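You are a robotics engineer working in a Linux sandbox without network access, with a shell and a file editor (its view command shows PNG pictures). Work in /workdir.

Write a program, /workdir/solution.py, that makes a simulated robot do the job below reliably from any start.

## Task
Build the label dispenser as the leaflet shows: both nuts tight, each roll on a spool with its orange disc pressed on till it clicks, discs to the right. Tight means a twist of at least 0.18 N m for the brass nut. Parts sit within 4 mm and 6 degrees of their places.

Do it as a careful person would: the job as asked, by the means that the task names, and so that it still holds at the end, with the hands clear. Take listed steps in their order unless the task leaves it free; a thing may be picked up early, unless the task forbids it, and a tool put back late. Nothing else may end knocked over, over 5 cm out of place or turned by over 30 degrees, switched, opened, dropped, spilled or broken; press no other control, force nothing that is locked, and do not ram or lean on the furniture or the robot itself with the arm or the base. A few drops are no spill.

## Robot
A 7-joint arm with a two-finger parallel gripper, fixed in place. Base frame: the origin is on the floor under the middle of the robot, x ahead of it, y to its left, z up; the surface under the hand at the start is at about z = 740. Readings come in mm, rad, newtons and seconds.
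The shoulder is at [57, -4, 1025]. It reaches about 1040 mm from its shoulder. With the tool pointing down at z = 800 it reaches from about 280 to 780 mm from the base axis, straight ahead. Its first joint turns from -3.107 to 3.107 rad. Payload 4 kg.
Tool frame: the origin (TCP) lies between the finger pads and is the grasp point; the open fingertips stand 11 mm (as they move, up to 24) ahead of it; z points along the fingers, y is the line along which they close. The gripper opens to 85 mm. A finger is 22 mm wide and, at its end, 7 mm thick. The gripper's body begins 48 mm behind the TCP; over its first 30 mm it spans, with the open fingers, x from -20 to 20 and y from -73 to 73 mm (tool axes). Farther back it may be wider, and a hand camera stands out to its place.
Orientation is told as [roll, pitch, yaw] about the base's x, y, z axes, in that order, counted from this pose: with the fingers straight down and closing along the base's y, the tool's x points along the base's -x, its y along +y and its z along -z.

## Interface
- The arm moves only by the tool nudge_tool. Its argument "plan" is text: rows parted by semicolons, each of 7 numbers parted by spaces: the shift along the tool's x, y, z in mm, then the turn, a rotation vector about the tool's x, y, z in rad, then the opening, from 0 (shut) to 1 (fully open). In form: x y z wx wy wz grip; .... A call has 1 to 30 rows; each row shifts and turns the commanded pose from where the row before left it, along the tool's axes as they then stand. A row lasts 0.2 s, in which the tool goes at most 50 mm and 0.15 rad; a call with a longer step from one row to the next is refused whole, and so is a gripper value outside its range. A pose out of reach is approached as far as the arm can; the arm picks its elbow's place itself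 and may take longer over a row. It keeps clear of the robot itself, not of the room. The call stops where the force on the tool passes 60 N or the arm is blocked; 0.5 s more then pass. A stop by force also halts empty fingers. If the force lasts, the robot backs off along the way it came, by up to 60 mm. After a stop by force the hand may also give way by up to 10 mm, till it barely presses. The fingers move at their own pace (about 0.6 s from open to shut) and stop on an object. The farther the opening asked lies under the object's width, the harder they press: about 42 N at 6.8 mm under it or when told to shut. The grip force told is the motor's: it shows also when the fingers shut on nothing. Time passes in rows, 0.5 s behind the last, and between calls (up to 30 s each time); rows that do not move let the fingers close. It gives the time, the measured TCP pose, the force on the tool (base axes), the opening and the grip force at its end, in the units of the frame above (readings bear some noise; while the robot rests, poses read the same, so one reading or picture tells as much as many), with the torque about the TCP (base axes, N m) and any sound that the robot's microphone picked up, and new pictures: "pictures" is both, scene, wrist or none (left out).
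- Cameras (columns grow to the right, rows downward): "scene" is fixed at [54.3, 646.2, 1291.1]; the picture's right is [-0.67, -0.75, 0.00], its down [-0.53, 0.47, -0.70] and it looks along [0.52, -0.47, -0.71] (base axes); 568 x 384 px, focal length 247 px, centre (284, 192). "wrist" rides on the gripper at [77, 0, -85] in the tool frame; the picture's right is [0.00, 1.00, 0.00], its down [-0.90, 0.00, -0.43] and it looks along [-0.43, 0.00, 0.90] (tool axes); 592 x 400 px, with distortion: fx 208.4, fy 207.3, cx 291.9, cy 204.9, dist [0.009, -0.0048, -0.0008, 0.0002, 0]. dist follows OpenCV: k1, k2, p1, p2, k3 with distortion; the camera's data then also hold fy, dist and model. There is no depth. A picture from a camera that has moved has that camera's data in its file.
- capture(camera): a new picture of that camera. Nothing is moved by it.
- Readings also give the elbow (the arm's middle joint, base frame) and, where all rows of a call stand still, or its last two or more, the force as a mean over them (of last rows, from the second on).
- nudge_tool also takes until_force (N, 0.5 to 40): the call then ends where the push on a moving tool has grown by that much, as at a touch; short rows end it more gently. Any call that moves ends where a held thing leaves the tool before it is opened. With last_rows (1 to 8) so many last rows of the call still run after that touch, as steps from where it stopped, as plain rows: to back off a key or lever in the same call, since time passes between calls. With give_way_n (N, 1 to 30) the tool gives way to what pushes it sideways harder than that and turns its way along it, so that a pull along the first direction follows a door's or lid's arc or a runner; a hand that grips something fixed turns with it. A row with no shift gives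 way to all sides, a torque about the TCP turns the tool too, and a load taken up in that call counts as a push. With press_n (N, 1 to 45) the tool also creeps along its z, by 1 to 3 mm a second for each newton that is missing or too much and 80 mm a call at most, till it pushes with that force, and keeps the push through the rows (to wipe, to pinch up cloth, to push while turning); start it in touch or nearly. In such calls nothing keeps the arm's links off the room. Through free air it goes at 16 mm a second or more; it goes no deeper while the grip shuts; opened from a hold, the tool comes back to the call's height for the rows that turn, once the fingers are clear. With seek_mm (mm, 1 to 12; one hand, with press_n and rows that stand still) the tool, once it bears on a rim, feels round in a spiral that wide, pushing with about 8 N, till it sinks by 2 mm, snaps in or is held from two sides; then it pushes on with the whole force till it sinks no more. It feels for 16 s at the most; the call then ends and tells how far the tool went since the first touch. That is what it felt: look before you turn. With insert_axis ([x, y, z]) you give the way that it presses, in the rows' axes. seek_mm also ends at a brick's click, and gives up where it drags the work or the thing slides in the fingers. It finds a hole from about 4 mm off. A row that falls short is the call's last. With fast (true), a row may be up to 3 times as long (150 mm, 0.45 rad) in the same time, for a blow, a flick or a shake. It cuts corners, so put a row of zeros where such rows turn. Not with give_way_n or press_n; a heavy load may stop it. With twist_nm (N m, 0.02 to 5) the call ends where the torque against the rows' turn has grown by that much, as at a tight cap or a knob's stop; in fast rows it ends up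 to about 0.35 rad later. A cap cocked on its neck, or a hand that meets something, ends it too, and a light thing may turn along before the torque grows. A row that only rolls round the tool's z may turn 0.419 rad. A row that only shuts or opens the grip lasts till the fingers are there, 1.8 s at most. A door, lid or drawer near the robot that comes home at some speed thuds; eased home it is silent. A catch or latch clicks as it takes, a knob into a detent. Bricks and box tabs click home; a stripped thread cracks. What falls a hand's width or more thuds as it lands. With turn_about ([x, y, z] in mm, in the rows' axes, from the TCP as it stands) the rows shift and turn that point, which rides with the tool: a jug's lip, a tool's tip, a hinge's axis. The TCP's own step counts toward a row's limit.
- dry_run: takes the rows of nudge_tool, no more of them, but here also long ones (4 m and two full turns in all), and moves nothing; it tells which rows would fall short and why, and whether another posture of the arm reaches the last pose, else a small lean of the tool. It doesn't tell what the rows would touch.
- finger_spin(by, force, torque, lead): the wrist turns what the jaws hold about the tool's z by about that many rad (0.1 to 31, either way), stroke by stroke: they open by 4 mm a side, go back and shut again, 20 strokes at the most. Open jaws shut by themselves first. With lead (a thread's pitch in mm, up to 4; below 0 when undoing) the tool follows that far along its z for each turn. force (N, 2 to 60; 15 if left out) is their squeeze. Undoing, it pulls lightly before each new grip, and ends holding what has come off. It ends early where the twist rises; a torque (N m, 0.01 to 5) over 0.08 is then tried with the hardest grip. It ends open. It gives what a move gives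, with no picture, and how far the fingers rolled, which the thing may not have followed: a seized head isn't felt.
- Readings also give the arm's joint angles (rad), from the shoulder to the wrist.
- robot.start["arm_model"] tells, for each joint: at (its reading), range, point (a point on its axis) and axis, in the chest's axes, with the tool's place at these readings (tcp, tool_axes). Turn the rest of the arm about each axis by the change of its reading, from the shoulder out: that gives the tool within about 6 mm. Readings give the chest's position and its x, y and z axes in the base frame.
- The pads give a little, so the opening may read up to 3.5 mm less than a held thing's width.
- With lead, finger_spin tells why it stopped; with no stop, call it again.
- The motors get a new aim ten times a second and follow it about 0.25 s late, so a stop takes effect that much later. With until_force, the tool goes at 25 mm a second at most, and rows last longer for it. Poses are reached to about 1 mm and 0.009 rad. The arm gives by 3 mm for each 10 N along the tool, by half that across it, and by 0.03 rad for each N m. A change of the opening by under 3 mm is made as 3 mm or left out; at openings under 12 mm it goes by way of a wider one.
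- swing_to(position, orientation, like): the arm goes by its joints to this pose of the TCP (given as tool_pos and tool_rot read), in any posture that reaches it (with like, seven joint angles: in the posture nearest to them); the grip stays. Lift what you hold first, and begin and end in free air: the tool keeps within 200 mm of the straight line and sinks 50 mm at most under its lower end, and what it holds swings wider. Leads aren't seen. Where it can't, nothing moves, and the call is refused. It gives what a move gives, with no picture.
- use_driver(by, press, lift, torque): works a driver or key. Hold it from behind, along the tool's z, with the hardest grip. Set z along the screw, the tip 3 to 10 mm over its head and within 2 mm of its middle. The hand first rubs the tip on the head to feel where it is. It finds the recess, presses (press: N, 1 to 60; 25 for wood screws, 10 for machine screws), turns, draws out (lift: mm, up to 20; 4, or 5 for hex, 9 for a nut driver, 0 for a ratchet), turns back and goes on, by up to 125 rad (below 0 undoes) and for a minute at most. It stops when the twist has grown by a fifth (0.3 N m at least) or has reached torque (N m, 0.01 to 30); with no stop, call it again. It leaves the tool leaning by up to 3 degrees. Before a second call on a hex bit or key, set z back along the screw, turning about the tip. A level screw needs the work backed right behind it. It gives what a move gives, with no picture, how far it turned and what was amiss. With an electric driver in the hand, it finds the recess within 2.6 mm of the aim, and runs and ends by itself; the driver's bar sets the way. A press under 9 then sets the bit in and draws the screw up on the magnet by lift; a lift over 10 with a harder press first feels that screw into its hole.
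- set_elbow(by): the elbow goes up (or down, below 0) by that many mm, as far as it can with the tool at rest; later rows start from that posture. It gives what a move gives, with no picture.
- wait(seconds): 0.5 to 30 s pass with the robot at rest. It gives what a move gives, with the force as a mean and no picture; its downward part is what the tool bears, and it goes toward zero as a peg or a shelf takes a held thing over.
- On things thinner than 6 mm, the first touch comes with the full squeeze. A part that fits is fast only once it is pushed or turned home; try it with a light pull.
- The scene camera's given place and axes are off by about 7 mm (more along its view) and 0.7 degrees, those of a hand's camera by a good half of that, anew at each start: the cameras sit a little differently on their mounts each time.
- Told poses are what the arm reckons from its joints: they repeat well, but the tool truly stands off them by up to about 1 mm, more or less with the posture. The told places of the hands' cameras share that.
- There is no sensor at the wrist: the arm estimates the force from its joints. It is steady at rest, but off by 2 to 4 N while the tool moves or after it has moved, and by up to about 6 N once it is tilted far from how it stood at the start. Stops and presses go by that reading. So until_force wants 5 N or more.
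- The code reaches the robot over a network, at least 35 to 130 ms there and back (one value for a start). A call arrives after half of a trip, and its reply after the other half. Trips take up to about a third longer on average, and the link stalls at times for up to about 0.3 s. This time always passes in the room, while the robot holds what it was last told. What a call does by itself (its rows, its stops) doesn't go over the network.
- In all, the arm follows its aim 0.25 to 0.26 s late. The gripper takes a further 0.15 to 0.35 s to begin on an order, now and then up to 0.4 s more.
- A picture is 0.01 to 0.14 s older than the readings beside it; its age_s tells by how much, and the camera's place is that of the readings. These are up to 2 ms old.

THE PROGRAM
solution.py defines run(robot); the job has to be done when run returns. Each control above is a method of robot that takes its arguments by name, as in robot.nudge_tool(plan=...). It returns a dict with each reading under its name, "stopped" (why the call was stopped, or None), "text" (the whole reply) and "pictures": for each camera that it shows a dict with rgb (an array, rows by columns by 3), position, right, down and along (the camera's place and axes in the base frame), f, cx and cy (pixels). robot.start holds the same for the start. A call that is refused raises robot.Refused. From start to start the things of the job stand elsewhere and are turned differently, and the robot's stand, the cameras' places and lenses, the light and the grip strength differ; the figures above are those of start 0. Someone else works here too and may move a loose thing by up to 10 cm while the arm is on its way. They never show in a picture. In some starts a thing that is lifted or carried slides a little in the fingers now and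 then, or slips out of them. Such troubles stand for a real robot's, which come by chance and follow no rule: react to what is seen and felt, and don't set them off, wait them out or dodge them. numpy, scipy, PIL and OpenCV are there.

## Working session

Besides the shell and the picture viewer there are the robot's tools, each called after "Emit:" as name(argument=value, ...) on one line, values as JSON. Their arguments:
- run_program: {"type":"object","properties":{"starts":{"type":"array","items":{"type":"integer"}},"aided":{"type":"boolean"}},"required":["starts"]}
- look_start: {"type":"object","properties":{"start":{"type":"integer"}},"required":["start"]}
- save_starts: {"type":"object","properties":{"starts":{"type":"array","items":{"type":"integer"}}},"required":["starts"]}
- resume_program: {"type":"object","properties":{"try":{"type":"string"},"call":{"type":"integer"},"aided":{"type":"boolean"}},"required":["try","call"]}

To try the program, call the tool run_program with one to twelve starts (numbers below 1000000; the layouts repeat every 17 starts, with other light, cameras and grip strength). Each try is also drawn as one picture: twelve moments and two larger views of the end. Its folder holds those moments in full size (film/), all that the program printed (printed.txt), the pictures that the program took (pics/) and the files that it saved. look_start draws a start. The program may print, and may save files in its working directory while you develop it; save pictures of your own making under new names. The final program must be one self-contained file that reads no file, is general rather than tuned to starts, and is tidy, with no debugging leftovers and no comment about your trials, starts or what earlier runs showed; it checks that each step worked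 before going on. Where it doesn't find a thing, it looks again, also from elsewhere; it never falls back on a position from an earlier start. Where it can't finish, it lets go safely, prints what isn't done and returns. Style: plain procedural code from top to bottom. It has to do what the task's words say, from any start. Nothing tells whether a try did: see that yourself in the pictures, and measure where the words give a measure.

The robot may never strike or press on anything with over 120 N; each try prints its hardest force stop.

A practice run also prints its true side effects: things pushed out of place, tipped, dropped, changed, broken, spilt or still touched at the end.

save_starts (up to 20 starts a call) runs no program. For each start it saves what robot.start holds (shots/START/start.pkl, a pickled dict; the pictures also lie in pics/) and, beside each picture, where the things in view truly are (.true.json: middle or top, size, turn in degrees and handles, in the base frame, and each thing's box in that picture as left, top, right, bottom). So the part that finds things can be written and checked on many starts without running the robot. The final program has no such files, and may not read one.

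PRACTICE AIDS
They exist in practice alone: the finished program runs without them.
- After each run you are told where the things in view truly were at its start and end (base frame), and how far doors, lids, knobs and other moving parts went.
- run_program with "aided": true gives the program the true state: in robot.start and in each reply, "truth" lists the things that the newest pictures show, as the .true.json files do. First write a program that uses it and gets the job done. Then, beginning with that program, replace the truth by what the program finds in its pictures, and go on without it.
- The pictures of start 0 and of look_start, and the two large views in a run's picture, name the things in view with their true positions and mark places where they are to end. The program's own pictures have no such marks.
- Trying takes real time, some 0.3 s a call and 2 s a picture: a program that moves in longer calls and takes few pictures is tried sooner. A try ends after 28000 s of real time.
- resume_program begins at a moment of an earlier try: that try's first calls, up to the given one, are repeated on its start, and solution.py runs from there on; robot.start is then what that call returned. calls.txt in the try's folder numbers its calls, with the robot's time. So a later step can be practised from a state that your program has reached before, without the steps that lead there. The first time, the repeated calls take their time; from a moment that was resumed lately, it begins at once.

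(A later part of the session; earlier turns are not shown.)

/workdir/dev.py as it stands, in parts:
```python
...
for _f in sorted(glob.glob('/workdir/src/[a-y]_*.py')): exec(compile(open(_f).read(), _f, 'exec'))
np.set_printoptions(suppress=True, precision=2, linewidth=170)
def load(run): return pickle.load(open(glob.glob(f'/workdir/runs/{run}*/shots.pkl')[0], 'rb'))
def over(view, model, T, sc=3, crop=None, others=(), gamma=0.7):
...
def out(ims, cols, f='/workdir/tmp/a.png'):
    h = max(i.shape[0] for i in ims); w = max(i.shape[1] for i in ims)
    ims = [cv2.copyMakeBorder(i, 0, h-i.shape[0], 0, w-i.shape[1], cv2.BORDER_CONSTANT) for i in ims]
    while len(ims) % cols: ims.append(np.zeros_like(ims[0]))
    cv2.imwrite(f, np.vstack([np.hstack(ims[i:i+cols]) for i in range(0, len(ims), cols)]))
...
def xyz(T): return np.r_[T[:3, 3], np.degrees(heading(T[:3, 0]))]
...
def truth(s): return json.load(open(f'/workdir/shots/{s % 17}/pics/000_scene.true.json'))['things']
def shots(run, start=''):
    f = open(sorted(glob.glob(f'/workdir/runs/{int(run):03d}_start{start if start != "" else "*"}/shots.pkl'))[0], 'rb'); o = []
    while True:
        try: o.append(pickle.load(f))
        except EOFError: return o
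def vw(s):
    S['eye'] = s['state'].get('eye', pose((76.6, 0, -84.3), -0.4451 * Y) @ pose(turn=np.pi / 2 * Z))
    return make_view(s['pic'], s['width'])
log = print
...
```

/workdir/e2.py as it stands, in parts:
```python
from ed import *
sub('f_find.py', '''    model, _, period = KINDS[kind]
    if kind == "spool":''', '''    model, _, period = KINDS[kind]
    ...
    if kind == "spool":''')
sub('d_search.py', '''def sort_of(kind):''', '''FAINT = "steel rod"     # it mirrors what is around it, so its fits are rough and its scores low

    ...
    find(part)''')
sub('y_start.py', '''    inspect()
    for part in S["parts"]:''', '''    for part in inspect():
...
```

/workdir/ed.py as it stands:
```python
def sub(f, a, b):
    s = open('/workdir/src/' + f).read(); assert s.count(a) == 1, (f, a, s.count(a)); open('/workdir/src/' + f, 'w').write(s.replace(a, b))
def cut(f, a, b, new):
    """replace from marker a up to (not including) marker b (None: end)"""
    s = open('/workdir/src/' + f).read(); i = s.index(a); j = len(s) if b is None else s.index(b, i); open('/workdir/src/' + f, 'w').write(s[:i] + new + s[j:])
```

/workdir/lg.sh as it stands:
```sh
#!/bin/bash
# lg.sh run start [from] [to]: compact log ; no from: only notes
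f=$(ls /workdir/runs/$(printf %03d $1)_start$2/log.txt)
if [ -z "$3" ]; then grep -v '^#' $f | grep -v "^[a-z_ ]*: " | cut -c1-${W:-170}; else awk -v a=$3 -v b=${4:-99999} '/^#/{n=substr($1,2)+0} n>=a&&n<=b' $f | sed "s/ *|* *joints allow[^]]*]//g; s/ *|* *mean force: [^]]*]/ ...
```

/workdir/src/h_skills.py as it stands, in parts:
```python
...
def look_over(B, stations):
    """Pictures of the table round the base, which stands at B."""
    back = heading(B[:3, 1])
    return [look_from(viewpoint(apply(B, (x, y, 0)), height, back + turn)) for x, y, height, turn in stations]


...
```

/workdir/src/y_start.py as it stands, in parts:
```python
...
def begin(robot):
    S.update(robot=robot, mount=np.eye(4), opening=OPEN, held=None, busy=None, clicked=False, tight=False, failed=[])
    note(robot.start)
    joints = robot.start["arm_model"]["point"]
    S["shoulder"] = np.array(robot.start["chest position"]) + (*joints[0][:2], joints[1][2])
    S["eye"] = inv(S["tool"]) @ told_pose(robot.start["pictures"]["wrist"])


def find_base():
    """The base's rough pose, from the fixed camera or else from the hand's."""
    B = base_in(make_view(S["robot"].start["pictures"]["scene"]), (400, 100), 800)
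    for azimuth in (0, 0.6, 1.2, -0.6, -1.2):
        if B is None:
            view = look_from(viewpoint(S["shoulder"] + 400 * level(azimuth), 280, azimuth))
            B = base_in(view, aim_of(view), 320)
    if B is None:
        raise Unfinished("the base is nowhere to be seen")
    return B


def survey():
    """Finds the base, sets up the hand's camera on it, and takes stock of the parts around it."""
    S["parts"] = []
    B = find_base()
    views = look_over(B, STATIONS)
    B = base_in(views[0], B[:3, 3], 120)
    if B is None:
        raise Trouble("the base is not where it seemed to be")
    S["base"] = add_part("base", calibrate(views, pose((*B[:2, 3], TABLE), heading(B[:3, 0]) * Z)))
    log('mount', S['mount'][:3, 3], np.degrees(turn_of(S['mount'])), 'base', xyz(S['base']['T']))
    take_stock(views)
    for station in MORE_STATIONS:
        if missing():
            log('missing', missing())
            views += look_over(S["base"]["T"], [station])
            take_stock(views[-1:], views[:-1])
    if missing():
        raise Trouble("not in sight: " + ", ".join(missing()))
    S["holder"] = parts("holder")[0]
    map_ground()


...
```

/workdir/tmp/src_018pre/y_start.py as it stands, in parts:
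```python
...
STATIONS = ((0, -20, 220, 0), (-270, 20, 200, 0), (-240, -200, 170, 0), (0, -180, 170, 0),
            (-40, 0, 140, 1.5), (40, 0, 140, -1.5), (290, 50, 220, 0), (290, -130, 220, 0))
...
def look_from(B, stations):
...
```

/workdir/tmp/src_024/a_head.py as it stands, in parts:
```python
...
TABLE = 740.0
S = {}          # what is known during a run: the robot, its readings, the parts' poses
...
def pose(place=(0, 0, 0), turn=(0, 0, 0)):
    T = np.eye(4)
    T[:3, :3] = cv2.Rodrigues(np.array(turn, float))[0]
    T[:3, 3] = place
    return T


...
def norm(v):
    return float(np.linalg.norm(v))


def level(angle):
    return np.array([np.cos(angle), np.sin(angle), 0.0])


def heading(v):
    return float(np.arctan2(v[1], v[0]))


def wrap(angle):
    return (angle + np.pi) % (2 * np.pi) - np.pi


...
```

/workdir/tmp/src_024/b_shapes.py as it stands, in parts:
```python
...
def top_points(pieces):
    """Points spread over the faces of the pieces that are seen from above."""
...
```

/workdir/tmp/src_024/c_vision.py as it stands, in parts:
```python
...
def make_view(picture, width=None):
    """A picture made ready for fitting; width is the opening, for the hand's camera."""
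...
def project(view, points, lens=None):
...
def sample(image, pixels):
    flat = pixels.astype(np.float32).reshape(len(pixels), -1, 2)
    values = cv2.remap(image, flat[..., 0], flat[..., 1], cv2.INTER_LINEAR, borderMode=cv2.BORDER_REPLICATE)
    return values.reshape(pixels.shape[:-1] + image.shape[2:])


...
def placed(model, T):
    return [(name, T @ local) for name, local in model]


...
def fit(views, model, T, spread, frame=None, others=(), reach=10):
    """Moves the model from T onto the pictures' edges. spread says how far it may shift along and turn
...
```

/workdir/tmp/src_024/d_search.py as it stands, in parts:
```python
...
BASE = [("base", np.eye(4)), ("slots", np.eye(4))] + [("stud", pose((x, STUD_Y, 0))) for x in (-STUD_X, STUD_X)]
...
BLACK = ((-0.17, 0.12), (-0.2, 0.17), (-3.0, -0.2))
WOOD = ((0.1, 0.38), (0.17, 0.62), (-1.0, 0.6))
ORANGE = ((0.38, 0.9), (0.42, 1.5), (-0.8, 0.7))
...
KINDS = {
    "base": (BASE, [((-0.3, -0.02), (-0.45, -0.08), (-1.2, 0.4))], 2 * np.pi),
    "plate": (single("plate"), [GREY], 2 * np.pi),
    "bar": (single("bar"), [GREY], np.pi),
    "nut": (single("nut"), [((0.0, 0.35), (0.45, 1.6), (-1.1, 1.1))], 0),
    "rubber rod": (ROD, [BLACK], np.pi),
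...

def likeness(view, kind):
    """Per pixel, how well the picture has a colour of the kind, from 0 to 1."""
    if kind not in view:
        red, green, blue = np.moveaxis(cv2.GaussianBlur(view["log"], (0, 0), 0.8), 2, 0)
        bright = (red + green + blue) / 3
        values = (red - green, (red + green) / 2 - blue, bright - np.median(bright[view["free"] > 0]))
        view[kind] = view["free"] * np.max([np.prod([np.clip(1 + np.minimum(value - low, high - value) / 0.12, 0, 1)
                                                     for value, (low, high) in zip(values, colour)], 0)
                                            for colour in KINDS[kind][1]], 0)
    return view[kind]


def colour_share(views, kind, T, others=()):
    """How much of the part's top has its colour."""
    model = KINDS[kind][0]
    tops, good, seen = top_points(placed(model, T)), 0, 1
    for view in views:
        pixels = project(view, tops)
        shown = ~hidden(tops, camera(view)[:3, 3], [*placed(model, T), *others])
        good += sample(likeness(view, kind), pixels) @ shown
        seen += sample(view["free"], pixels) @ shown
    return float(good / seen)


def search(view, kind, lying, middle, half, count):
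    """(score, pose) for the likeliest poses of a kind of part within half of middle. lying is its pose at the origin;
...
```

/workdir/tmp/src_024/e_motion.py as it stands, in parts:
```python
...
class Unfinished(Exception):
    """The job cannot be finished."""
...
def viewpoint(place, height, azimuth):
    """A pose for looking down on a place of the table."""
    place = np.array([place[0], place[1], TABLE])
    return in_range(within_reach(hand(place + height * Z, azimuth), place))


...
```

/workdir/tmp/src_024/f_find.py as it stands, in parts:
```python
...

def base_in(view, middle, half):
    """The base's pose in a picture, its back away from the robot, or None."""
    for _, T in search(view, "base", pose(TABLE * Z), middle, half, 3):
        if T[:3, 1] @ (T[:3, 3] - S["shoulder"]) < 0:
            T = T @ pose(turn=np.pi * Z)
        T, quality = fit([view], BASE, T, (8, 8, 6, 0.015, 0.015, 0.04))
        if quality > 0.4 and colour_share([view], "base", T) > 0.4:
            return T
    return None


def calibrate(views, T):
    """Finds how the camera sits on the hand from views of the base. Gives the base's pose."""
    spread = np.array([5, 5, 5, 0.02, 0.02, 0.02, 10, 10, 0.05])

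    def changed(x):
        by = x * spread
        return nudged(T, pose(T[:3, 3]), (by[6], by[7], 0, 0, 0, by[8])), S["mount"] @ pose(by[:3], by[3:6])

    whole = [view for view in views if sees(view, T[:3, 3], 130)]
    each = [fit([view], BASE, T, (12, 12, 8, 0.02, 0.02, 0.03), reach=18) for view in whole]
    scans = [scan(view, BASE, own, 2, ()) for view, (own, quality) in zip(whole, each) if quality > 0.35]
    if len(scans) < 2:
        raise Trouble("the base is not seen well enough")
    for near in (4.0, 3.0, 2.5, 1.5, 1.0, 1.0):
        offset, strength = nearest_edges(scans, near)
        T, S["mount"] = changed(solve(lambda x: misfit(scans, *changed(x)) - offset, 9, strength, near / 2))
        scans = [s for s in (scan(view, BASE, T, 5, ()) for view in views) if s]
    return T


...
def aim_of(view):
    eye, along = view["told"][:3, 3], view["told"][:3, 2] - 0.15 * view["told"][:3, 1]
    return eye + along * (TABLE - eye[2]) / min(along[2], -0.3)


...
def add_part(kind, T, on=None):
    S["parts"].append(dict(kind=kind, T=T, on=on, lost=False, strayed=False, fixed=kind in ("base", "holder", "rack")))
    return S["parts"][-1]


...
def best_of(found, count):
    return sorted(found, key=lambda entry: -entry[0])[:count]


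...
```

```bash
cd /workdir && cat > tmp/e.py <<'EOF'
from ed import *
cut('d_search.py', 'def likeness(', 'def colour_share(', '''def tones(view):
    """Per pixel, the three numbers that colours are given in."""
    red, green, blue = np.moveaxis(cv2.GaussianBlur(view["log"], (0, 0), 0.8), 2, 0)
    bright = (red + green + blue) / 3
    return np.dstack([red - green, (red + green) / 2 - blue, bright - np.median(bright[view["free"] > 0])])


def likeness(view, kind):
    """Per pixel, how well the picture has a colour of the kind, from 0 to 1."""
    if kind not in view:
        values, shares = tones(view) - np.float32(S["cast"]), []
        for colour in KINDS[kind][1]:
            low, high = np.float32(colour).T
            shares.append(np.clip(1 + np.minimum(values - low, high - values) / 0.12, 0, 1).prod(2))
        view[kind] = view["free"] * np.max(shares, 0)
    return view[kind]


''')
sub('d_search.py', '''"base": (BASE, [((-0.3, -0.02), (-0.45, -0.08), (-1.2, 0.4))], 2 * np.pi),''', '''"base": (BASE, [SLATE], 2 * np.pi),''')
sub('d_search.py', '''WOOD = (''', '''SLATE = ((-0.22, 0.02), (-0.34, 0.0), (-1.2, 0.4))
WOOD = (''')
cut('f_find.py', 'def base_in(', 'def calibrate(', '''def base_in(view, middle, half):
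    """The base's pose in a picture, its back away from the robot, or None."""
    found = [(0.35, None)]
    for _, T in search(view, "base", pose(TABLE * Z), middle, half, 3):
        if T[:3, 1] @ (T[:3, 3] - S["shoulder"]) < 0:
            T = T @ pose(turn=np.pi * Z)
        T, quality = fit([view], BASE, T, (8, 8, 6, 0.015, 0.015, 0.04))
        found.append((quality * (0.6 + 0.4 * colour_share([view], "base", T)), T))
    return best_of(found, 1)[0][1]


def colour_cast(view, T):
    """How far the light and the camera shift the colours, judged by the base, which stands at T."""
    tone = np.median(sample(tones(view), project(view, top_points(placed(BASE, T)))), 0)
    return (tone - np.mean(SLATE, 1)) * (1, 1, 0)


''')
cut('y_start.py', 'def find_base(', "    log('mount'", '''def base_hints():
    """Rough poses for the base, or None: first from the fixed camera, then from the hand's as it looks round."""
    yield base_in(make_view(S["robot"].capture(camera="scene")["pictures"]["scene"]), (400, 100), 800)
    for azimuth in (0, 0.6, 1.2, -0.6, -1.2):
        view = look_from(viewpoint(S["shoulder"] + 400 * level(azimuth), 280, azimuth))
        yield base_in(view, aim_of(view), 320)


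def find_base():
    for B in base_hints():
        if B is not None:
            B = base_in(look_over(B, STATIONS[:1])[0], B[:3, 3], 120)
        if B is not None:
            return pose((*B[:2, 3], TABLE), heading(B[:3, 0]) * Z)
    raise Unfinished("the base is nowhere to be seen")


def survey():
    """Finds the base, sets up the hand's camera on it, and takes stock of the parts around it."""
    S.update(parts=[], mount=np.eye(4), cast=np.zeros(3))
    B = find_base()
    views = look_over(B, STATIONS)
    S["base"] = add_part("base", calibrate(views, B))
    S["cast"] = colour_cast(views[0], S["base"]["T"])
    log('cast', S['cast'])
''')
sub('y_start.py', 'S.update(robot=robot, mount=np.eye(4), opening', 'S.update(robot=robot, opening')
EOF
PYTHONPATH=. python tmp/e.py && sed -n 1,50p src/y_start.py; sed -i 's/^np.set_printoptions(suppress=True, precision=2, linewidth=170)/&\nS["cast"] = np.zeros(3)/' dev.py; ls shots | wc -l; ls shots | tr '\n' ' '; tail -22 dev.py
```

```text
# ---------------------------------------------------------------- the job

def begin(robot):
    S.update(robot=robot, opening=OPEN, held=None, busy=None, clicked=False, tight=False, failed=[])
    note(robot.start)
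    joints = robot.start["arm_model"]["point"]
    S["shoulder"] = np.array(robot.start["chest position"]) + (*joints[0][:2], joints[1][2])
    S["eye"] = inv(S["tool"]) @ told_pose(robot.start["pictures"]["wrist"])


def base_hints():
    """Rough poses for the base, or None: first from the fixed camera, then from the hand's as it looks round."""
    yield base_in(make_view(S["robot"].capture(camera="scene")["pictures"]["scene"]), (400, 100), 800)
    for azimuth in (0, 0.6, 1.2, -0.6, -1.2):
        view = look_from(viewpoint(S["shoulder"] + 400 * level(azimuth), 280, azimuth))
        yield base_in(view, aim_of(view), 320)


def find_base():
    for B in base_hints():
        if B is not None:
            B = base_in(look_over(B, STATIONS[:1])[0], B[:3, 3], 120)
        if B is not None:
            return pose((*B[:2, 3], TABLE), heading(B[:3, 0]) * Z)
    raise Unfinished("the base is nowhere to be seen")


def survey():
    """Finds the base, sets up the hand's camera on it, and takes stock of the parts around it."""
    S.update(parts=[], mount=np.eye(4), cast=np.zeros(3))
    B = find_base()
    views = look_over(B, STATIONS)
    S["base"] = add_part("base", calibrate(views, B))
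    S["cast"] = colour_cast(views[0], S["base"]["T"])
    log('cast', S['cast'])
    log('mount', S['mount'][:3, 3], np.degrees(turn_of(S['mount'])), 'base', xyz(S['base']['T']))
    take_stock(views)
    for station in MORE_STATIONS:
        if missing():
            log('missing', missing())
            views += look_over(S["base"]["T"], [station])
            take_stock(views[-1:], views[:-1])
    if missing():
        raise Trouble("not in sight: " + ", ".join(missing()))
    S["holder"] = parts("holder")[0]
    map_ground()


def fit_plates():
    for x in SLOTS[::-1]:
17
0 1 10 11 12 13 14 15 16 2 3 4 5 6 7 8 9         except EOFError: return o
def vw(s):
    S['eye'] = s['state'].get('eye', pose((76.6, 0, -84.3), -0.4451 * Y) @ pose(turn=np.pi / 2 * Z))
    return make_view(s['pic'], s['width'])
log = print
def plain(s, sc=1.0, t=''):
    return label(cv2.resize((255*(s['pic']['rgb'][:, :, ::-1]/255.)**0.75).astype('uint8'), None, fx=sc, fy=sc, interpolation=cv2.INTER_AREA if sc < 1 else cv2.INTER_CUBIC), t)
def pics(run, start):
    """the wrist pictures of a try without logs"""
    o = []
    for f in sorted(glob.glob(f'/workdir/runs/{int(run):03d}_start{start}/pics/*_wrist.png'), key=lambda f: int(os.path.basename(f).split('_')[0])):
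        p = json.load(open(f[:-4] + '.json')); p['rgb'] = cv2.imread(f)[:, :, ::-1].copy(); o.append(dict(pic=p, width=85.0, state={}, name=os.path.basename(f)))
    return o
def resurvey(run, start, extra=True, verbose=True):
    P = pics(run, start)
    S.clear(); S.update(mount=np.eye(4), held=None, parts=[], shoulder=np.array([57., -4, 1025]))
    views = [vw(p) for p in P[1:9]]
    b = [x for x in truth(start) if 'base' in x['name']][0]
    B = base_in(views[0], np.array(b['centre'], float), 120)
    S['base'] = add_part('base', calibrate(views, pose((*B[:2, 3], TABLE), heading(B[:3, 0]) * Z)))
    return P, views
def tr(*a): pass
```

Emit:
save_starts(starts=[900,901,902,903,904,905,906,907,908,909,910,911,912,913,914,915,916,917,918,919])

```text
shots/900: start.pkl, pics/000_scene.true.json, pics/000_wrist.true.json
shots/901: start.pkl, pics/000_scene.true.json, pics/000_wrist.true.json
shots/902: start.pkl, pics/000_scene.true.json, pics/000_wrist.true.json
shots/903: start.pkl, pics/000_scene.true.json, pics/000_wrist.true.json
shots/904: start.pkl, pics/000_scene.true.json, pics/000_wrist.true.json
shots/905: start.pkl, pics/000_scene.true.json, pics/000_wrist.true.json
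shots/906: start.pkl, pics/000_scene.true.json, pics/000_wrist.true.json
shots/907: start.pkl, pics/000_scene.true.json, pics/000_wrist.true.json
shots/908: start.pkl, pics/000_scene.true.json, pics/000_wrist.true.json
shots/909: start.pkl, pics/000_scene.true.json, pics/000_wrist.true.json
shots/910: start.pkl, pics/000_scene.true.json, pics/000_wrist.true.json
shots/911: start.pkl, pics/000_scene.true.json, pics/000_wrist.true.json
shots/912: start.pkl, pics/000_scene.true.json, pics/000_wrist.true.json
shots/913: start.pkl, pics/000_scene.true.json, pics/000_wrist.true.json
shots/914: start.pkl, pics/000_scene.true.json, pics/000_wrist.true.json
shots/915: start.pkl, pics/000_scene.true.json, pics/000_wrist.true.json
shots/916: start.pkl, pics/000_scene.true.json, pics/000_wrist.true.json
shots/917: start.pkl, pics/000_scene.true.json, pics/000_wrist.true.json
shots/918: start.pkl, pics/000_scene.true.json, pics/000_wrist.true.json
shots/919: start.pkl, pics/000_scene.true.json, pics/000_wrist.true.json
```

Emit:
save_starts(starts=[920,921,922,923,924,925,926,927,928,929,930,931,932,933,934,935,936,937,938,939])

```text
shots/920: start.pkl, pics/000_scene.true.json, pics/000_wrist.true.json
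shots/921: start.pkl, pics/000_scene.true.json, pics/000_wrist.true.json
shots/922: start.pkl, pics/000_scene.true.json, pics/000_wrist.true.json
shots/923: start.pkl, pics/000_scene.true.json, pics/000_wrist.true.json
shots/924: start.pkl, pics/000_scene.true.json, pics/000_wrist.true.json
shots/925: start.pkl, pics/000_scene.true.json, pics/000_wrist.true.json
shots/926: start.pkl, pics/000_scene.true.json, pics/000_wrist.true.json
shots/927: start.pkl, pics/000_scene.true.json, pics/000_wrist.true.json
shots/928: start.pkl, pics/000_scene.true.json, pics/000_wrist.true.json
shots/929: start.pkl, pics/000_scene.true.json, pics/000_wrist.true.json
shots/930: start.pkl, pics/000_scene.true.json, pics/000_wrist.true.json
shots/931: start.pkl, pics/000_scene.true.json, pics/000_wrist.true.json
shots/932: start.pkl, pics/000_scene.true.json, pics/000_wrist.true.json
shots/933: start.pkl, pics/000_scene.true.json, pics/000_wrist.true.json
shots/934: start.pkl, pics/000_scene.true.json, pics/000_wrist.true.json
shots/935: start.pkl, pics/000_scene.true.json, pics/000_wrist.true.json
shots/936: start.pkl, pics/000_scene.true.json, pics/000_wrist.true.json
shots/937: start.pkl, pics/000_scene.true.json, pics/000_wrist.true.json
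shots/938: start.pkl, pics/000_scene.true.json, pics/000_wrist.true.json
shots/939: start.pkl, pics/000_scene.true.json, pics/000_wrist.true.json
```

```bash
cd /workdir && sed -i 's/P\[1:9\]/P[2:10]/; s/S.clear(); S.update(mount=np.eye(4), held=None/S.clear(); S.update(cast=np.zeros(3), mount=np.eye(4), held=None/' dev.py && cat > t48.py <<'EOF'
exec(open("dev.py").read())
import sys
from multiprocessing import Pool
def one_start(s):
    st=pickle.load(open(f'shots/{s}/start.pkl','rb'))
    S.update(mount=np.eye(4), shoulder=np.array([57.,-4,1025]), cast=np.zeros(3))
    v=make_view(st['pictures']['scene'])
    b=[x for x in truth(s) if 'base' in x['name']][0]['centre']
    good=bad=0
    for _,T in search(v,'base',pose(TABLE*Z),(400,100),800,3):
        if T[:3,1]@(T[:3,3]-S['shoulder'])<0: T=T@pose(turn=np.pi*Z)
        T,q=fit([v],BASE,T,(8,8,6,.015,.015,.04)); sc=q*(0.6+0.4*colour_share([v],'base',T))
        if norm(T[:2,3]-b[:2])<35: good=max(good,sc)
        else: bad=max(bad,sc)
    w=st['pictures']['wrist']['rgb'].astype(np.float32); g=w.mean(2)
    noise=np.median(abs(cv2.Laplacian(g,-1)))
    G=np.hypot(cv2.Sobel(g,-1,1,0),cv2.Sobel(g,-1,0,1)); G2=cv2.GaussianBlur(g,(0,0),2); G2=np.hypot(cv2.Sobel(G2,-1,1,0),cv2.Sobel(G2,-1,0,1))
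    m=G2>np.percentile(G2,98); sharp=G[m].mean()/G2[m].mean()
    L=np.log(w[370:,:100].mean((0,1))+w[370:,-100:].mean((0,1))+20)
    return s,good,bad,np.median(g),noise,sharp,L[0]-L[1],(L[0]+L[1])/2-L[2],st['pictures']['wrist']['f']
if __name__=='__main__':
    R=np.array(Pool(4).map(one_start,sorted(int(d) for d in os.listdir('shots'))))
    np.save('tmp/R.npy',R)
    for j,n in enumerate('good bad bright noise sharp rg yb f'.split(),1):
        o=np.argsort(R[:,j]); print(n,[(int(R[i,0]),round(R[i,j],2)) for i in o[:4]],round(np.median(R[:,j]),2),[(int(R[i,0]),round(R[i,j],2)) for i in o[-4:]])
EOF
nproc; time python t48.py | sed 's/np.float64//g'
```

```text
2
good [(3, (0.66)), (9, (0.69)), (927, (0.75)), (923, (0.76))] 0.85 [(932, (0.92)), (917, (0.93)), (928, (0.94)), (935, (0.94))]
bad [(927, (0.21)), (934, (0.27)), (901, (0.28)), (4, (0.29))] 0.35 [(926, (0.42)), (933, (0.44)), (929, (0.44)), (911, (0.51))]
bright [(914, (54.33)), (905, (55.67)), (8, (60.0)), (14, (60.33))] 76.0 [(922, (100.33)), (924, (107.0)), (0, (110.33)), (3, (114.33))]
noise [(927, (1.67)), (928, (2.0)), (8, (2.0)), (902, (2.0))] 3.0 [(5, (5.0)), (920, (5.33)), (0, (5.33)), (13, (5.67))]
sharp [(2, (1.54)), (914, (1.54)), (923, (1.55)), (936, (1.57))] 1.77 [(922, (1.89)), (913, (1.93)), (1, (1.94)), (932, (1.97))]
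rg [(922, (-0.16)), (3, (-0.13)), (7, (-0.1)), (911, (-0.09))] -0.03 [(931, (0.04)), (912, (0.04)), (910, (0.04)), (939, (0.04))]
yb [(3, (-0.15)), (922, (-0.15)), (911, (-0.14)), (7, (-0.1))] -0.02 [(912, (0.07)), (931, (0.07)), (910, (0.09)), (5, (0.09))]
f [(0, (208.4)), (1, (208.4)), (2, (208.4)), (3, (208.4))] 208.4 [(936, (208.4)), (937, (208.4)), (938, (208.4)), (939, (208.4))]
real	0m25.567s
user	0m49.139s
sys	0m0.807s
```

```bash
cd /workdir && ./lg.sh 25 138 | grep -B12 -A14 "TROUBLE" | cut -c1-150; echo; ./lg.sh 25 139 | grep -B8 -A10 "TROUBLE" | cut -c1-150
```

```text
follow holder [ 0.23  0.57  0.   -0.49] 0.71
seated -0.41
follow holder [ 0.09 -0.48  0.   -0.16] 0.58
confirm blue roll [-0.77 -0.04 -0.47] 0.85 | [-0.88  0.25 -0.33] [ 0.49  0.27 -0.42] 0.86
take disc [250.41 548.22 740.     0.  ] cost 3.8 w 57.0 tilt 16
again disc [ 0.14 -0.39  0.    0.  ] 0.83
again disc [-0.21  0.47  0.    0.  ] 0.64
width 57.8
   in hand disc [ 0.53 -0.35 -0.  ] 0.66 | [ 1.03 -0.23 -0.86] 0.3 0.77 px 0.4
follow holder [ 0.6  -0.58  0.    0.43] 0.59
seated -0.35
follow holder [ 2.76  2.94  0.   -0.38] 0.29
TROUBLE the holder is not where it was
again base [-1.25  0.77  0.    0.03] 0.45
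again holder [-0.52  0.11  0.   -0.48] 0.79
  check disc 0.74 [ 0.54 -1.01  0.    0.  ] True
  check steel rod 0.31 [-0.41  0.57  0.   -0.8 ] False
  check red unit 0.23 [ 1.96 -0.79  0.    0.2 ] False
  check yellow unit 0.39 [ 2.26 -0.71  0.    0.04] False
locate disc 0.76 [1.11 0.56 0.03] 1
located disc 0.76 [739.49 285.65 798.77] -82 0 loose
TRUTH []
DONE the side plates
DONE the locking bar
DONE the nuts
DONE the rods
DONE the red roll

stroke -0.08 [np.float64(-0.5), np.float64(-2.2), np.float64(-1.6)] 29.1
stroke -0.03 [np.float64(0.2), np.float64(2.4), np.float64(-0.5)] 30.1
stroke -0.05 [np.float64(-0.5), np.float64(-0.7), np.float64(0.5)] 29.1
stroke -0.04 [np.float64(-1.0), np.float64(1.4), np.float64(-1.0)] 29.4
take nut [ 68.52 552.27 740.     0.  ] cost 2.7 w 29.4 tilt 14
again nut [0.27 0.34 0.   0.  ] 0.82
again nut [ 0.47 -0.75  0.    0.  ] 0.0
better 0.57 [ 64.79 482.99 740.     0.  ]
TROUBLE the nut is no longer under the fingers
again base [-0.32 -0.12  0.   -0.14] 0.63
again holder [ 0.13 -0.39  0.   -0.17] 0.86
  check nut 0.0 [1.   3.36 0.   0.  ] True
  check spool 0.6 [-1.77  0.13 -0.65  0.13] True
locate spool 0.61 [-1.68  0.16 -0.9 ] 9
located spool 0.61 [660.37 298.46 773.72] 2 19 loose
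TRUTH [(480, 203, 780, -47, 0), (546, 264, 780, -47, 0), (660, 299, 774, 91, 20)]
locate nut 0.0 [ 6.95  4.47 -4.18] 2
   hint 0.77 [ 65.02 482.6  747.2 ] 2
   hint 0.74 [ 64.9  483.17 747.71] 2
```

Emit:
save_starts(starts=[940,941,942,943,944,945,946,947,948,949,950,951,952,953,954,955,956,957,958,959])

```text
shots/940: start.pkl, pics/000_scene.true.json, pics/000_wrist.true.json
shots/941: start.pkl, pics/000_scene.true.json, pics/000_wrist.true.json
shots/942: start.pkl, pics/000_scene.true.json, pics/000_wrist.true.json
shots/943: start.pkl, pics/000_scene.true.json, pics/000_wrist.true.json
shots/944: start.pkl, pics/000_scene.true.json, pics/000_wrist.true.json
shots/945: start.pkl, pics/000_scene.true.json, pics/000_wrist.true.json
shots/946: start.pkl, pics/000_scene.true.json, pics/000_wrist.true.json
shots/947: start.pkl, pics/000_scene.true.json, pics/000_wrist.true.json
shots/948: start.pkl, pics/000_scene.true.json, pics/000_wrist.true.json
shots/949: start.pkl, pics/000_scene.true.json, pics/000_wrist.true.json
shots/950: start.pkl, pics/000_scene.true.json, pics/000_wrist.true.json
shots/951: start.pkl, pics/000_scene.true.json, pics/000_wrist.true.json
shots/952: start.pkl, pics/000_scene.true.json, pics/000_wrist.true.json
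shots/953: start.pkl, pics/000_scene.true.json, pics/000_wrist.true.json
shots/954: start.pkl, pics/000_scene.true.json, pics/000_wrist.true.json
shots/955: start.pkl, pics/000_scene.true.json, pics/000_wrist.true.json
shots/956: start.pkl, pics/000_scene.true.json, pics/000_wrist.true.json
shots/957: start.pkl, pics/000_scene.true.json, pics/000_wrist.true.json
shots/958: start.pkl, pics/000_scene.true.json, pics/000_wrist.true.json
shots/959: start.pkl, pics/000_scene.true.json, pics/000_wrist.true.json
```

Emit:
save_starts(starts=[960,961,962,963,964,965,966,967,968,969,970,971,972,973,974,975,976,977,978,979])

```text
shots/960: start.pkl, pics/000_scene.true.json, pics/000_wrist.true.json
shots/961: start.pkl, pics/000_scene.true.json, pics/000_wrist.true.json
shots/962: start.pkl, pics/000_scene.true.json, pics/000_wrist.true.json
shots/963: start.pkl, pics/000_scene.true.json, pics/000_wrist.true.json
shots/964: start.pkl, pics/000_scene.true.json, pics/000_wrist.true.json
shots/965: start.pkl, pics/000_scene.true.json, pics/000_wrist.true.json
shots/966: start.pkl, pics/000_scene.true.json, pics/000_wrist.true.json
shots/967: start.pkl, pics/000_scene.true.json, pics/000_wrist.true.json
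shots/968: start.pkl, pics/000_scene.true.json, pics/000_wrist.true.json
shots/969: start.pkl, pics/000_scene.true.json, pics/000_wrist.true.json
shots/970: start.pkl, pics/000_scene.true.json, pics/000_wrist.true.json
shots/971: start.pkl, pics/000_scene.true.json, pics/000_wrist.true.json
shots/972: start.pkl, pics/000_scene.true.json, pics/000_wrist.true.json
shots/973: start.pkl, pics/000_scene.true.json, pics/000_wrist.true.json
shots/974: start.pkl, pics/000_scene.true.json, pics/000_wrist.true.json
shots/975: start.pkl, pics/000_scene.true.json, pics/000_wrist.true.json
shots/976: start.pkl, pics/000_scene.true.json, pics/000_wrist.true.json
shots/977: start.pkl, pics/000_scene.true.json, pics/000_wrist.true.json
shots/978: start.pkl, pics/000_scene.true.json, pics/000_wrist.true.json
shots/979: start.pkl, pics/000_scene.true.json, pics/000_wrist.true.json
```

Emit:
save_starts(starts=[980,981,982,983,984,985,986,987,988,989,990,991,992,993,994,995,996,997,998,999])

```text
shots/980: start.pkl, pics/000_scene.true.json, pics/000_wrist.true.json
shots/981: start.pkl, pics/000_scene.true.json, pics/000_wrist.true.json
shots/982: start.pkl, pics/000_scene.true.json, pics/000_wrist.true.json
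shots/983: start.pkl, pics/000_scene.true.json, pics/000_wrist.true.json
shots/984: start.pkl, pics/000_scene.true.json, pics/000_wrist.true.json
shots/985: start.pkl, pics/000_scene.true.json, pics/000_wrist.true.json
shots/986: start.pkl, pics/000_scene.true.json, pics/000_wrist.true.json
shots/987: start.pkl, pics/000_scene.true.json, pics/000_wrist.true.json
shots/988: start.pkl, pics/000_scene.true.json, pics/000_wrist.true.json
shots/989: start.pkl, pics/000_scene.true.json, pics/000_wrist.true.json
shots/990: start.pkl, pics/000_scene.true.json, pics/000_wrist.true.json
shots/991: start.pkl, pics/000_scene.true.json, pics/000_wrist.true.json
shots/992: start.pkl, pics/000_scene.true.json, pics/000_wrist.true.json
shots/993: start.pkl, pics/000_scene.true.json, pics/000_wrist.true.json
shots/994: start.pkl, pics/000_scene.true.json, pics/000_wrist.true.json
shots/995: start.pkl, pics/000_scene.true.json, pics/000_wrist.true.json
shots/996: start.pkl, pics/000_scene.true.json, pics/000_wrist.true.json
shots/997: start.pkl, pics/000_scene.true.json, pics/000_wrist.true.json
shots/998: start.pkl, pics/000_scene.true.json, pics/000_wrist.true.json
shots/999: start.pkl, pics/000_scene.true.json, pics/000_wrist.true.json
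```

Emit:
save_starts(starts=[880,881,882,883,884,885,886,887,888,889,890,891,892,893,894,895,896,897,898,899])

```text
shots/880: start.pkl, pics/000_scene.true.json, pics/000_wrist.true.json
shots/881: start.pkl, pics/000_scene.true.json, pics/000_wrist.true.json
shots/882: start.pkl, pics/000_scene.true.json, pics/000_wrist.true.json
shots/883: start.pkl, pics/000_scene.true.json, pics/000_wrist.true.json
shots/884: start.pkl, pics/000_scene.true.json, pics/000_wrist.true.json
shots/885: start.pkl, pics/000_scene.true.json, pics/000_wrist.true.json
shots/886: start.pkl, pics/000_scene.true.json, pics/000_wrist.true.json
shots/887: start.pkl, pics/000_scene.true.json, pics/000_wrist.true.json
shots/888: start.pkl, pics/000_scene.true.json, pics/000_wrist.true.json
shots/889: start.pkl, pics/000_scene.true.json, pics/000_wrist.true.json
shots/890: start.pkl, pics/000_scene.true.json, pics/000_wrist.true.json
shots/891: start.pkl, pics/000_scene.true.json, pics/000_wrist.true.json
shots/892: start.pkl, pics/000_scene.true.json, pics/000_wrist.true.json
shots/893: start.pkl, pics/000_scene.true.json, pics/000_wrist.true.json
shots/894: start.pkl, pics/000_scene.true.json, pics/000_wrist.true.json
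shots/895: start.pkl, pics/000_scene.true.json, pics/000_wrist.true.json
shots/896: start.pkl, pics/000_scene.true.json, pics/000_wrist.true.json
shots/897: start.pkl, pics/000_scene.true.json, pics/000_wrist.true.json
shots/898: start.pkl, pics/000_scene.true.json, pics/000_wrist.true.json
shots/899: start.pkl, pics/000_scene.true.json, pics/000_wrist.true.json
```

```bash
cd /workdir && sed -i 's/found = \[(0.35, None)\]/found = [(0.45, None)]/' src/f_find.py && python t48.py | sed 's/np.float64//g; s/[()]//g'
```

```text
good [893, 0.0, 895, 0.0, 880, 0.52, 3, 0.66] 0.86 [951, 0.93, 881, 0.93, 928, 0.94, 935, 0.94]
bad [927, 0.21, 986, 0.22, 978, 0.26, 969, 0.26] 0.35 [989, 0.49, 911, 0.51, 895, 0.57, 893, 0.6]
bright [914, 54.33, 955, 54.33, 905, 55.67, 880, 56.67] 76.67 [0, 110.33, 889, 110.33, 3, 114.33, 956, 133.0]
noise [980, 1.67, 957, 1.67, 927, 1.67, 986, 1.67] 3.0 [881, 5.67, 13, 5.67, 960, 5.67, 953, 6.0]
sharp [2, 1.54, 914, 1.54, 923, 1.55, 947, 1.55] 1.76 [885, 1.98, 891, 1.99, 887, 2.0, 959, 2.04]
rg [922, -0.16, 3, -0.13, 7, -0.1, 976, -0.1] -0.03 [910, 0.04, 990, 0.04, 939, 0.04, 957, 0.06]
yb [976, -0.18, 3, -0.15, 922, -0.15, 911, -0.14] -0.01 [998, 0.08, 957, 0.08, 910, 0.09, 5, 0.09]
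f [0, 208.4, 1, 208.4, 2, 208.4, 3, 208.4] 208.4 [996, 208.4, 997, 208.4, 998, 208.4, 999, 208.4]
```

```bash
cd /workdir && cat > t49.py <<'EOF'
exec(open("dev.py").read())
ims=[]
for s in (893,895,880):
    st=pickle.load(open(f'shots/{s}/start.pkl','rb'))
    S.update(mount=np.eye(4), shoulder=np.array([57.,-4,1025]), cast=np.zeros(3))
    v=make_view(st['pictures']['scene']); B=base_in(v,(400,100),800)
    tt=json.load(open(f'shots/{s}/pics/000_scene.true.json'))['things']
    print(s,xyz(B),[(x['centre'],x['yaw']) for x in tt if 'base' in x['name']])
    ims.append(over(v,BASE,B,2,(500,400)))
out(ims,3)
EOF
python t49.py
```

```text
893 [507.76 -28.07 724.2  -91.15] [([520.0, 49.0, 763.0], -92.0)]
895 [493.94 493.81 743.78 -43.  ] [([562.0, 438.0, 763.0], -43.0)]
880 [535.89 448.26 730.58 -43.41] [([536.0, 460.0, 763.0], -44.0)]
```

View /workdir/tmp/a.png

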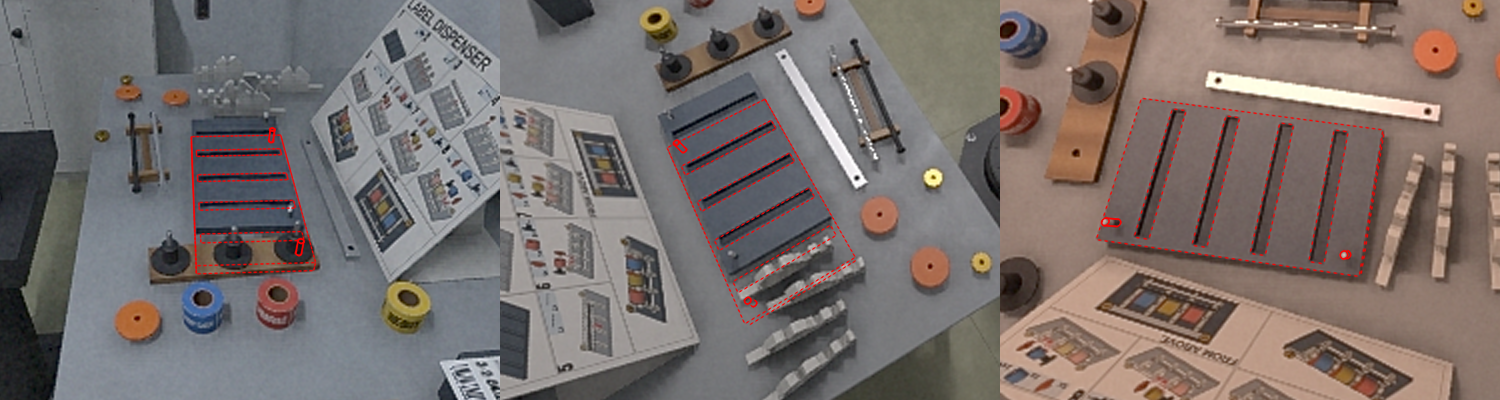

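```bash
cd /workdir && cat > tmp/e.py <<'EOF'
from ed import *
sub('f_find.py', '''        T, quality = fit([view], BASE, T, (8, 8, 6, 0.015, 0.015, 0.04))
        found.append((quality * (0.6 + 0.4 * colour_share([view], "base", T)), T))
''', '''        for slip in (0, -69, 69):       # the slots also match when they are counted one off
            B, quality = fit([view], BASE, T @ pose(slip * X), (10, 10, 6, 0.015, 0.015, 0.04))
            found.append((quality * (0.8 + 0.2 * colour_share([view], "base", B)), B))
''')
EOF
PYTHONPATH=. python tmp/e.py && cat > t48b.py <<'EOF'
exec(open("dev.py").read())
from multiprocessing import Pool
def one_start(s):
    st=pickle.load(open(f'shots/{s}/start.pkl','rb'))
    S.update(mount=np.eye(4), shoulder=np.array([57.,-4,1025]), cast=np.zeros(3))
    v=make_view(st['pictures']['scene'])
    b=[x for x in truth(s) if 'base' in x['name']][0]
    B=base_in(v,(400,100),800)
    return (s,999,999) if B is None else (s,norm(B[:2,3]-b['centre'][:2]),abs(np.degrees(wrap(heading(B[:3,0])-np.radians(b['yaw'])))))
def wrist(d):
    f=open(d,'rb'); s=pickle.load(f)
    if 'survey' not in s['name'] or s['width'] is None: return (0,0,0)
    n=int(d.split('start')[1].split('/')[0]); b=[x for x in truth(n) if 'base' in x['name']][0]
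    S.update(mount=np.eye(4), shoulder=np.array([57.,-4,1025]), cast=np.zeros(3))
    B=base_in(vw(s),np.array(b['centre'])+(60,-40,0),120)
    return (n,999,999) if B is None else (n,norm(B[:2,3]-b['centre'][:2]),abs(np.degrees(wrap(heading(B[:3,0])-np.radians(b['yaw'])))))
if __name__=='__main__':
    R=np.array(Pool(2).map(one_start,sorted(int(d) for d in os.listdir('shots'))))
    print(R[np.argsort(-R[:,1])[:5]], R[:,2].max())
    R=np.array(Pool(2).map(wrist,sorted(glob.glob('runs/02[0-5]*/shots.pkl'))))
    print(len(R),R[np.argsort(-R[:,1])[:5]], R[:,2].max())
EOF
time python t48b.py; ./mk.sh
```

```text
[[932.    22.83   0.36]
 [913.    20.36   0.54]
 [  3.    19.85   0.49]
 [971.    19.67   0.98]
 [911.    17.07   0.76]] 1.4465102161019512
52 [[134.     7.86   0.35]
 [ 44.     6.95   0.27]
 [ 36.     6.81   0.82]
 [ 46.     6.58   0.16]
 [ 43.     6.43   0.41]] 1.1400785623649246
1908 solution.py
real	2m30.138s
user	4m50.645s
sys	0m2.368s
```

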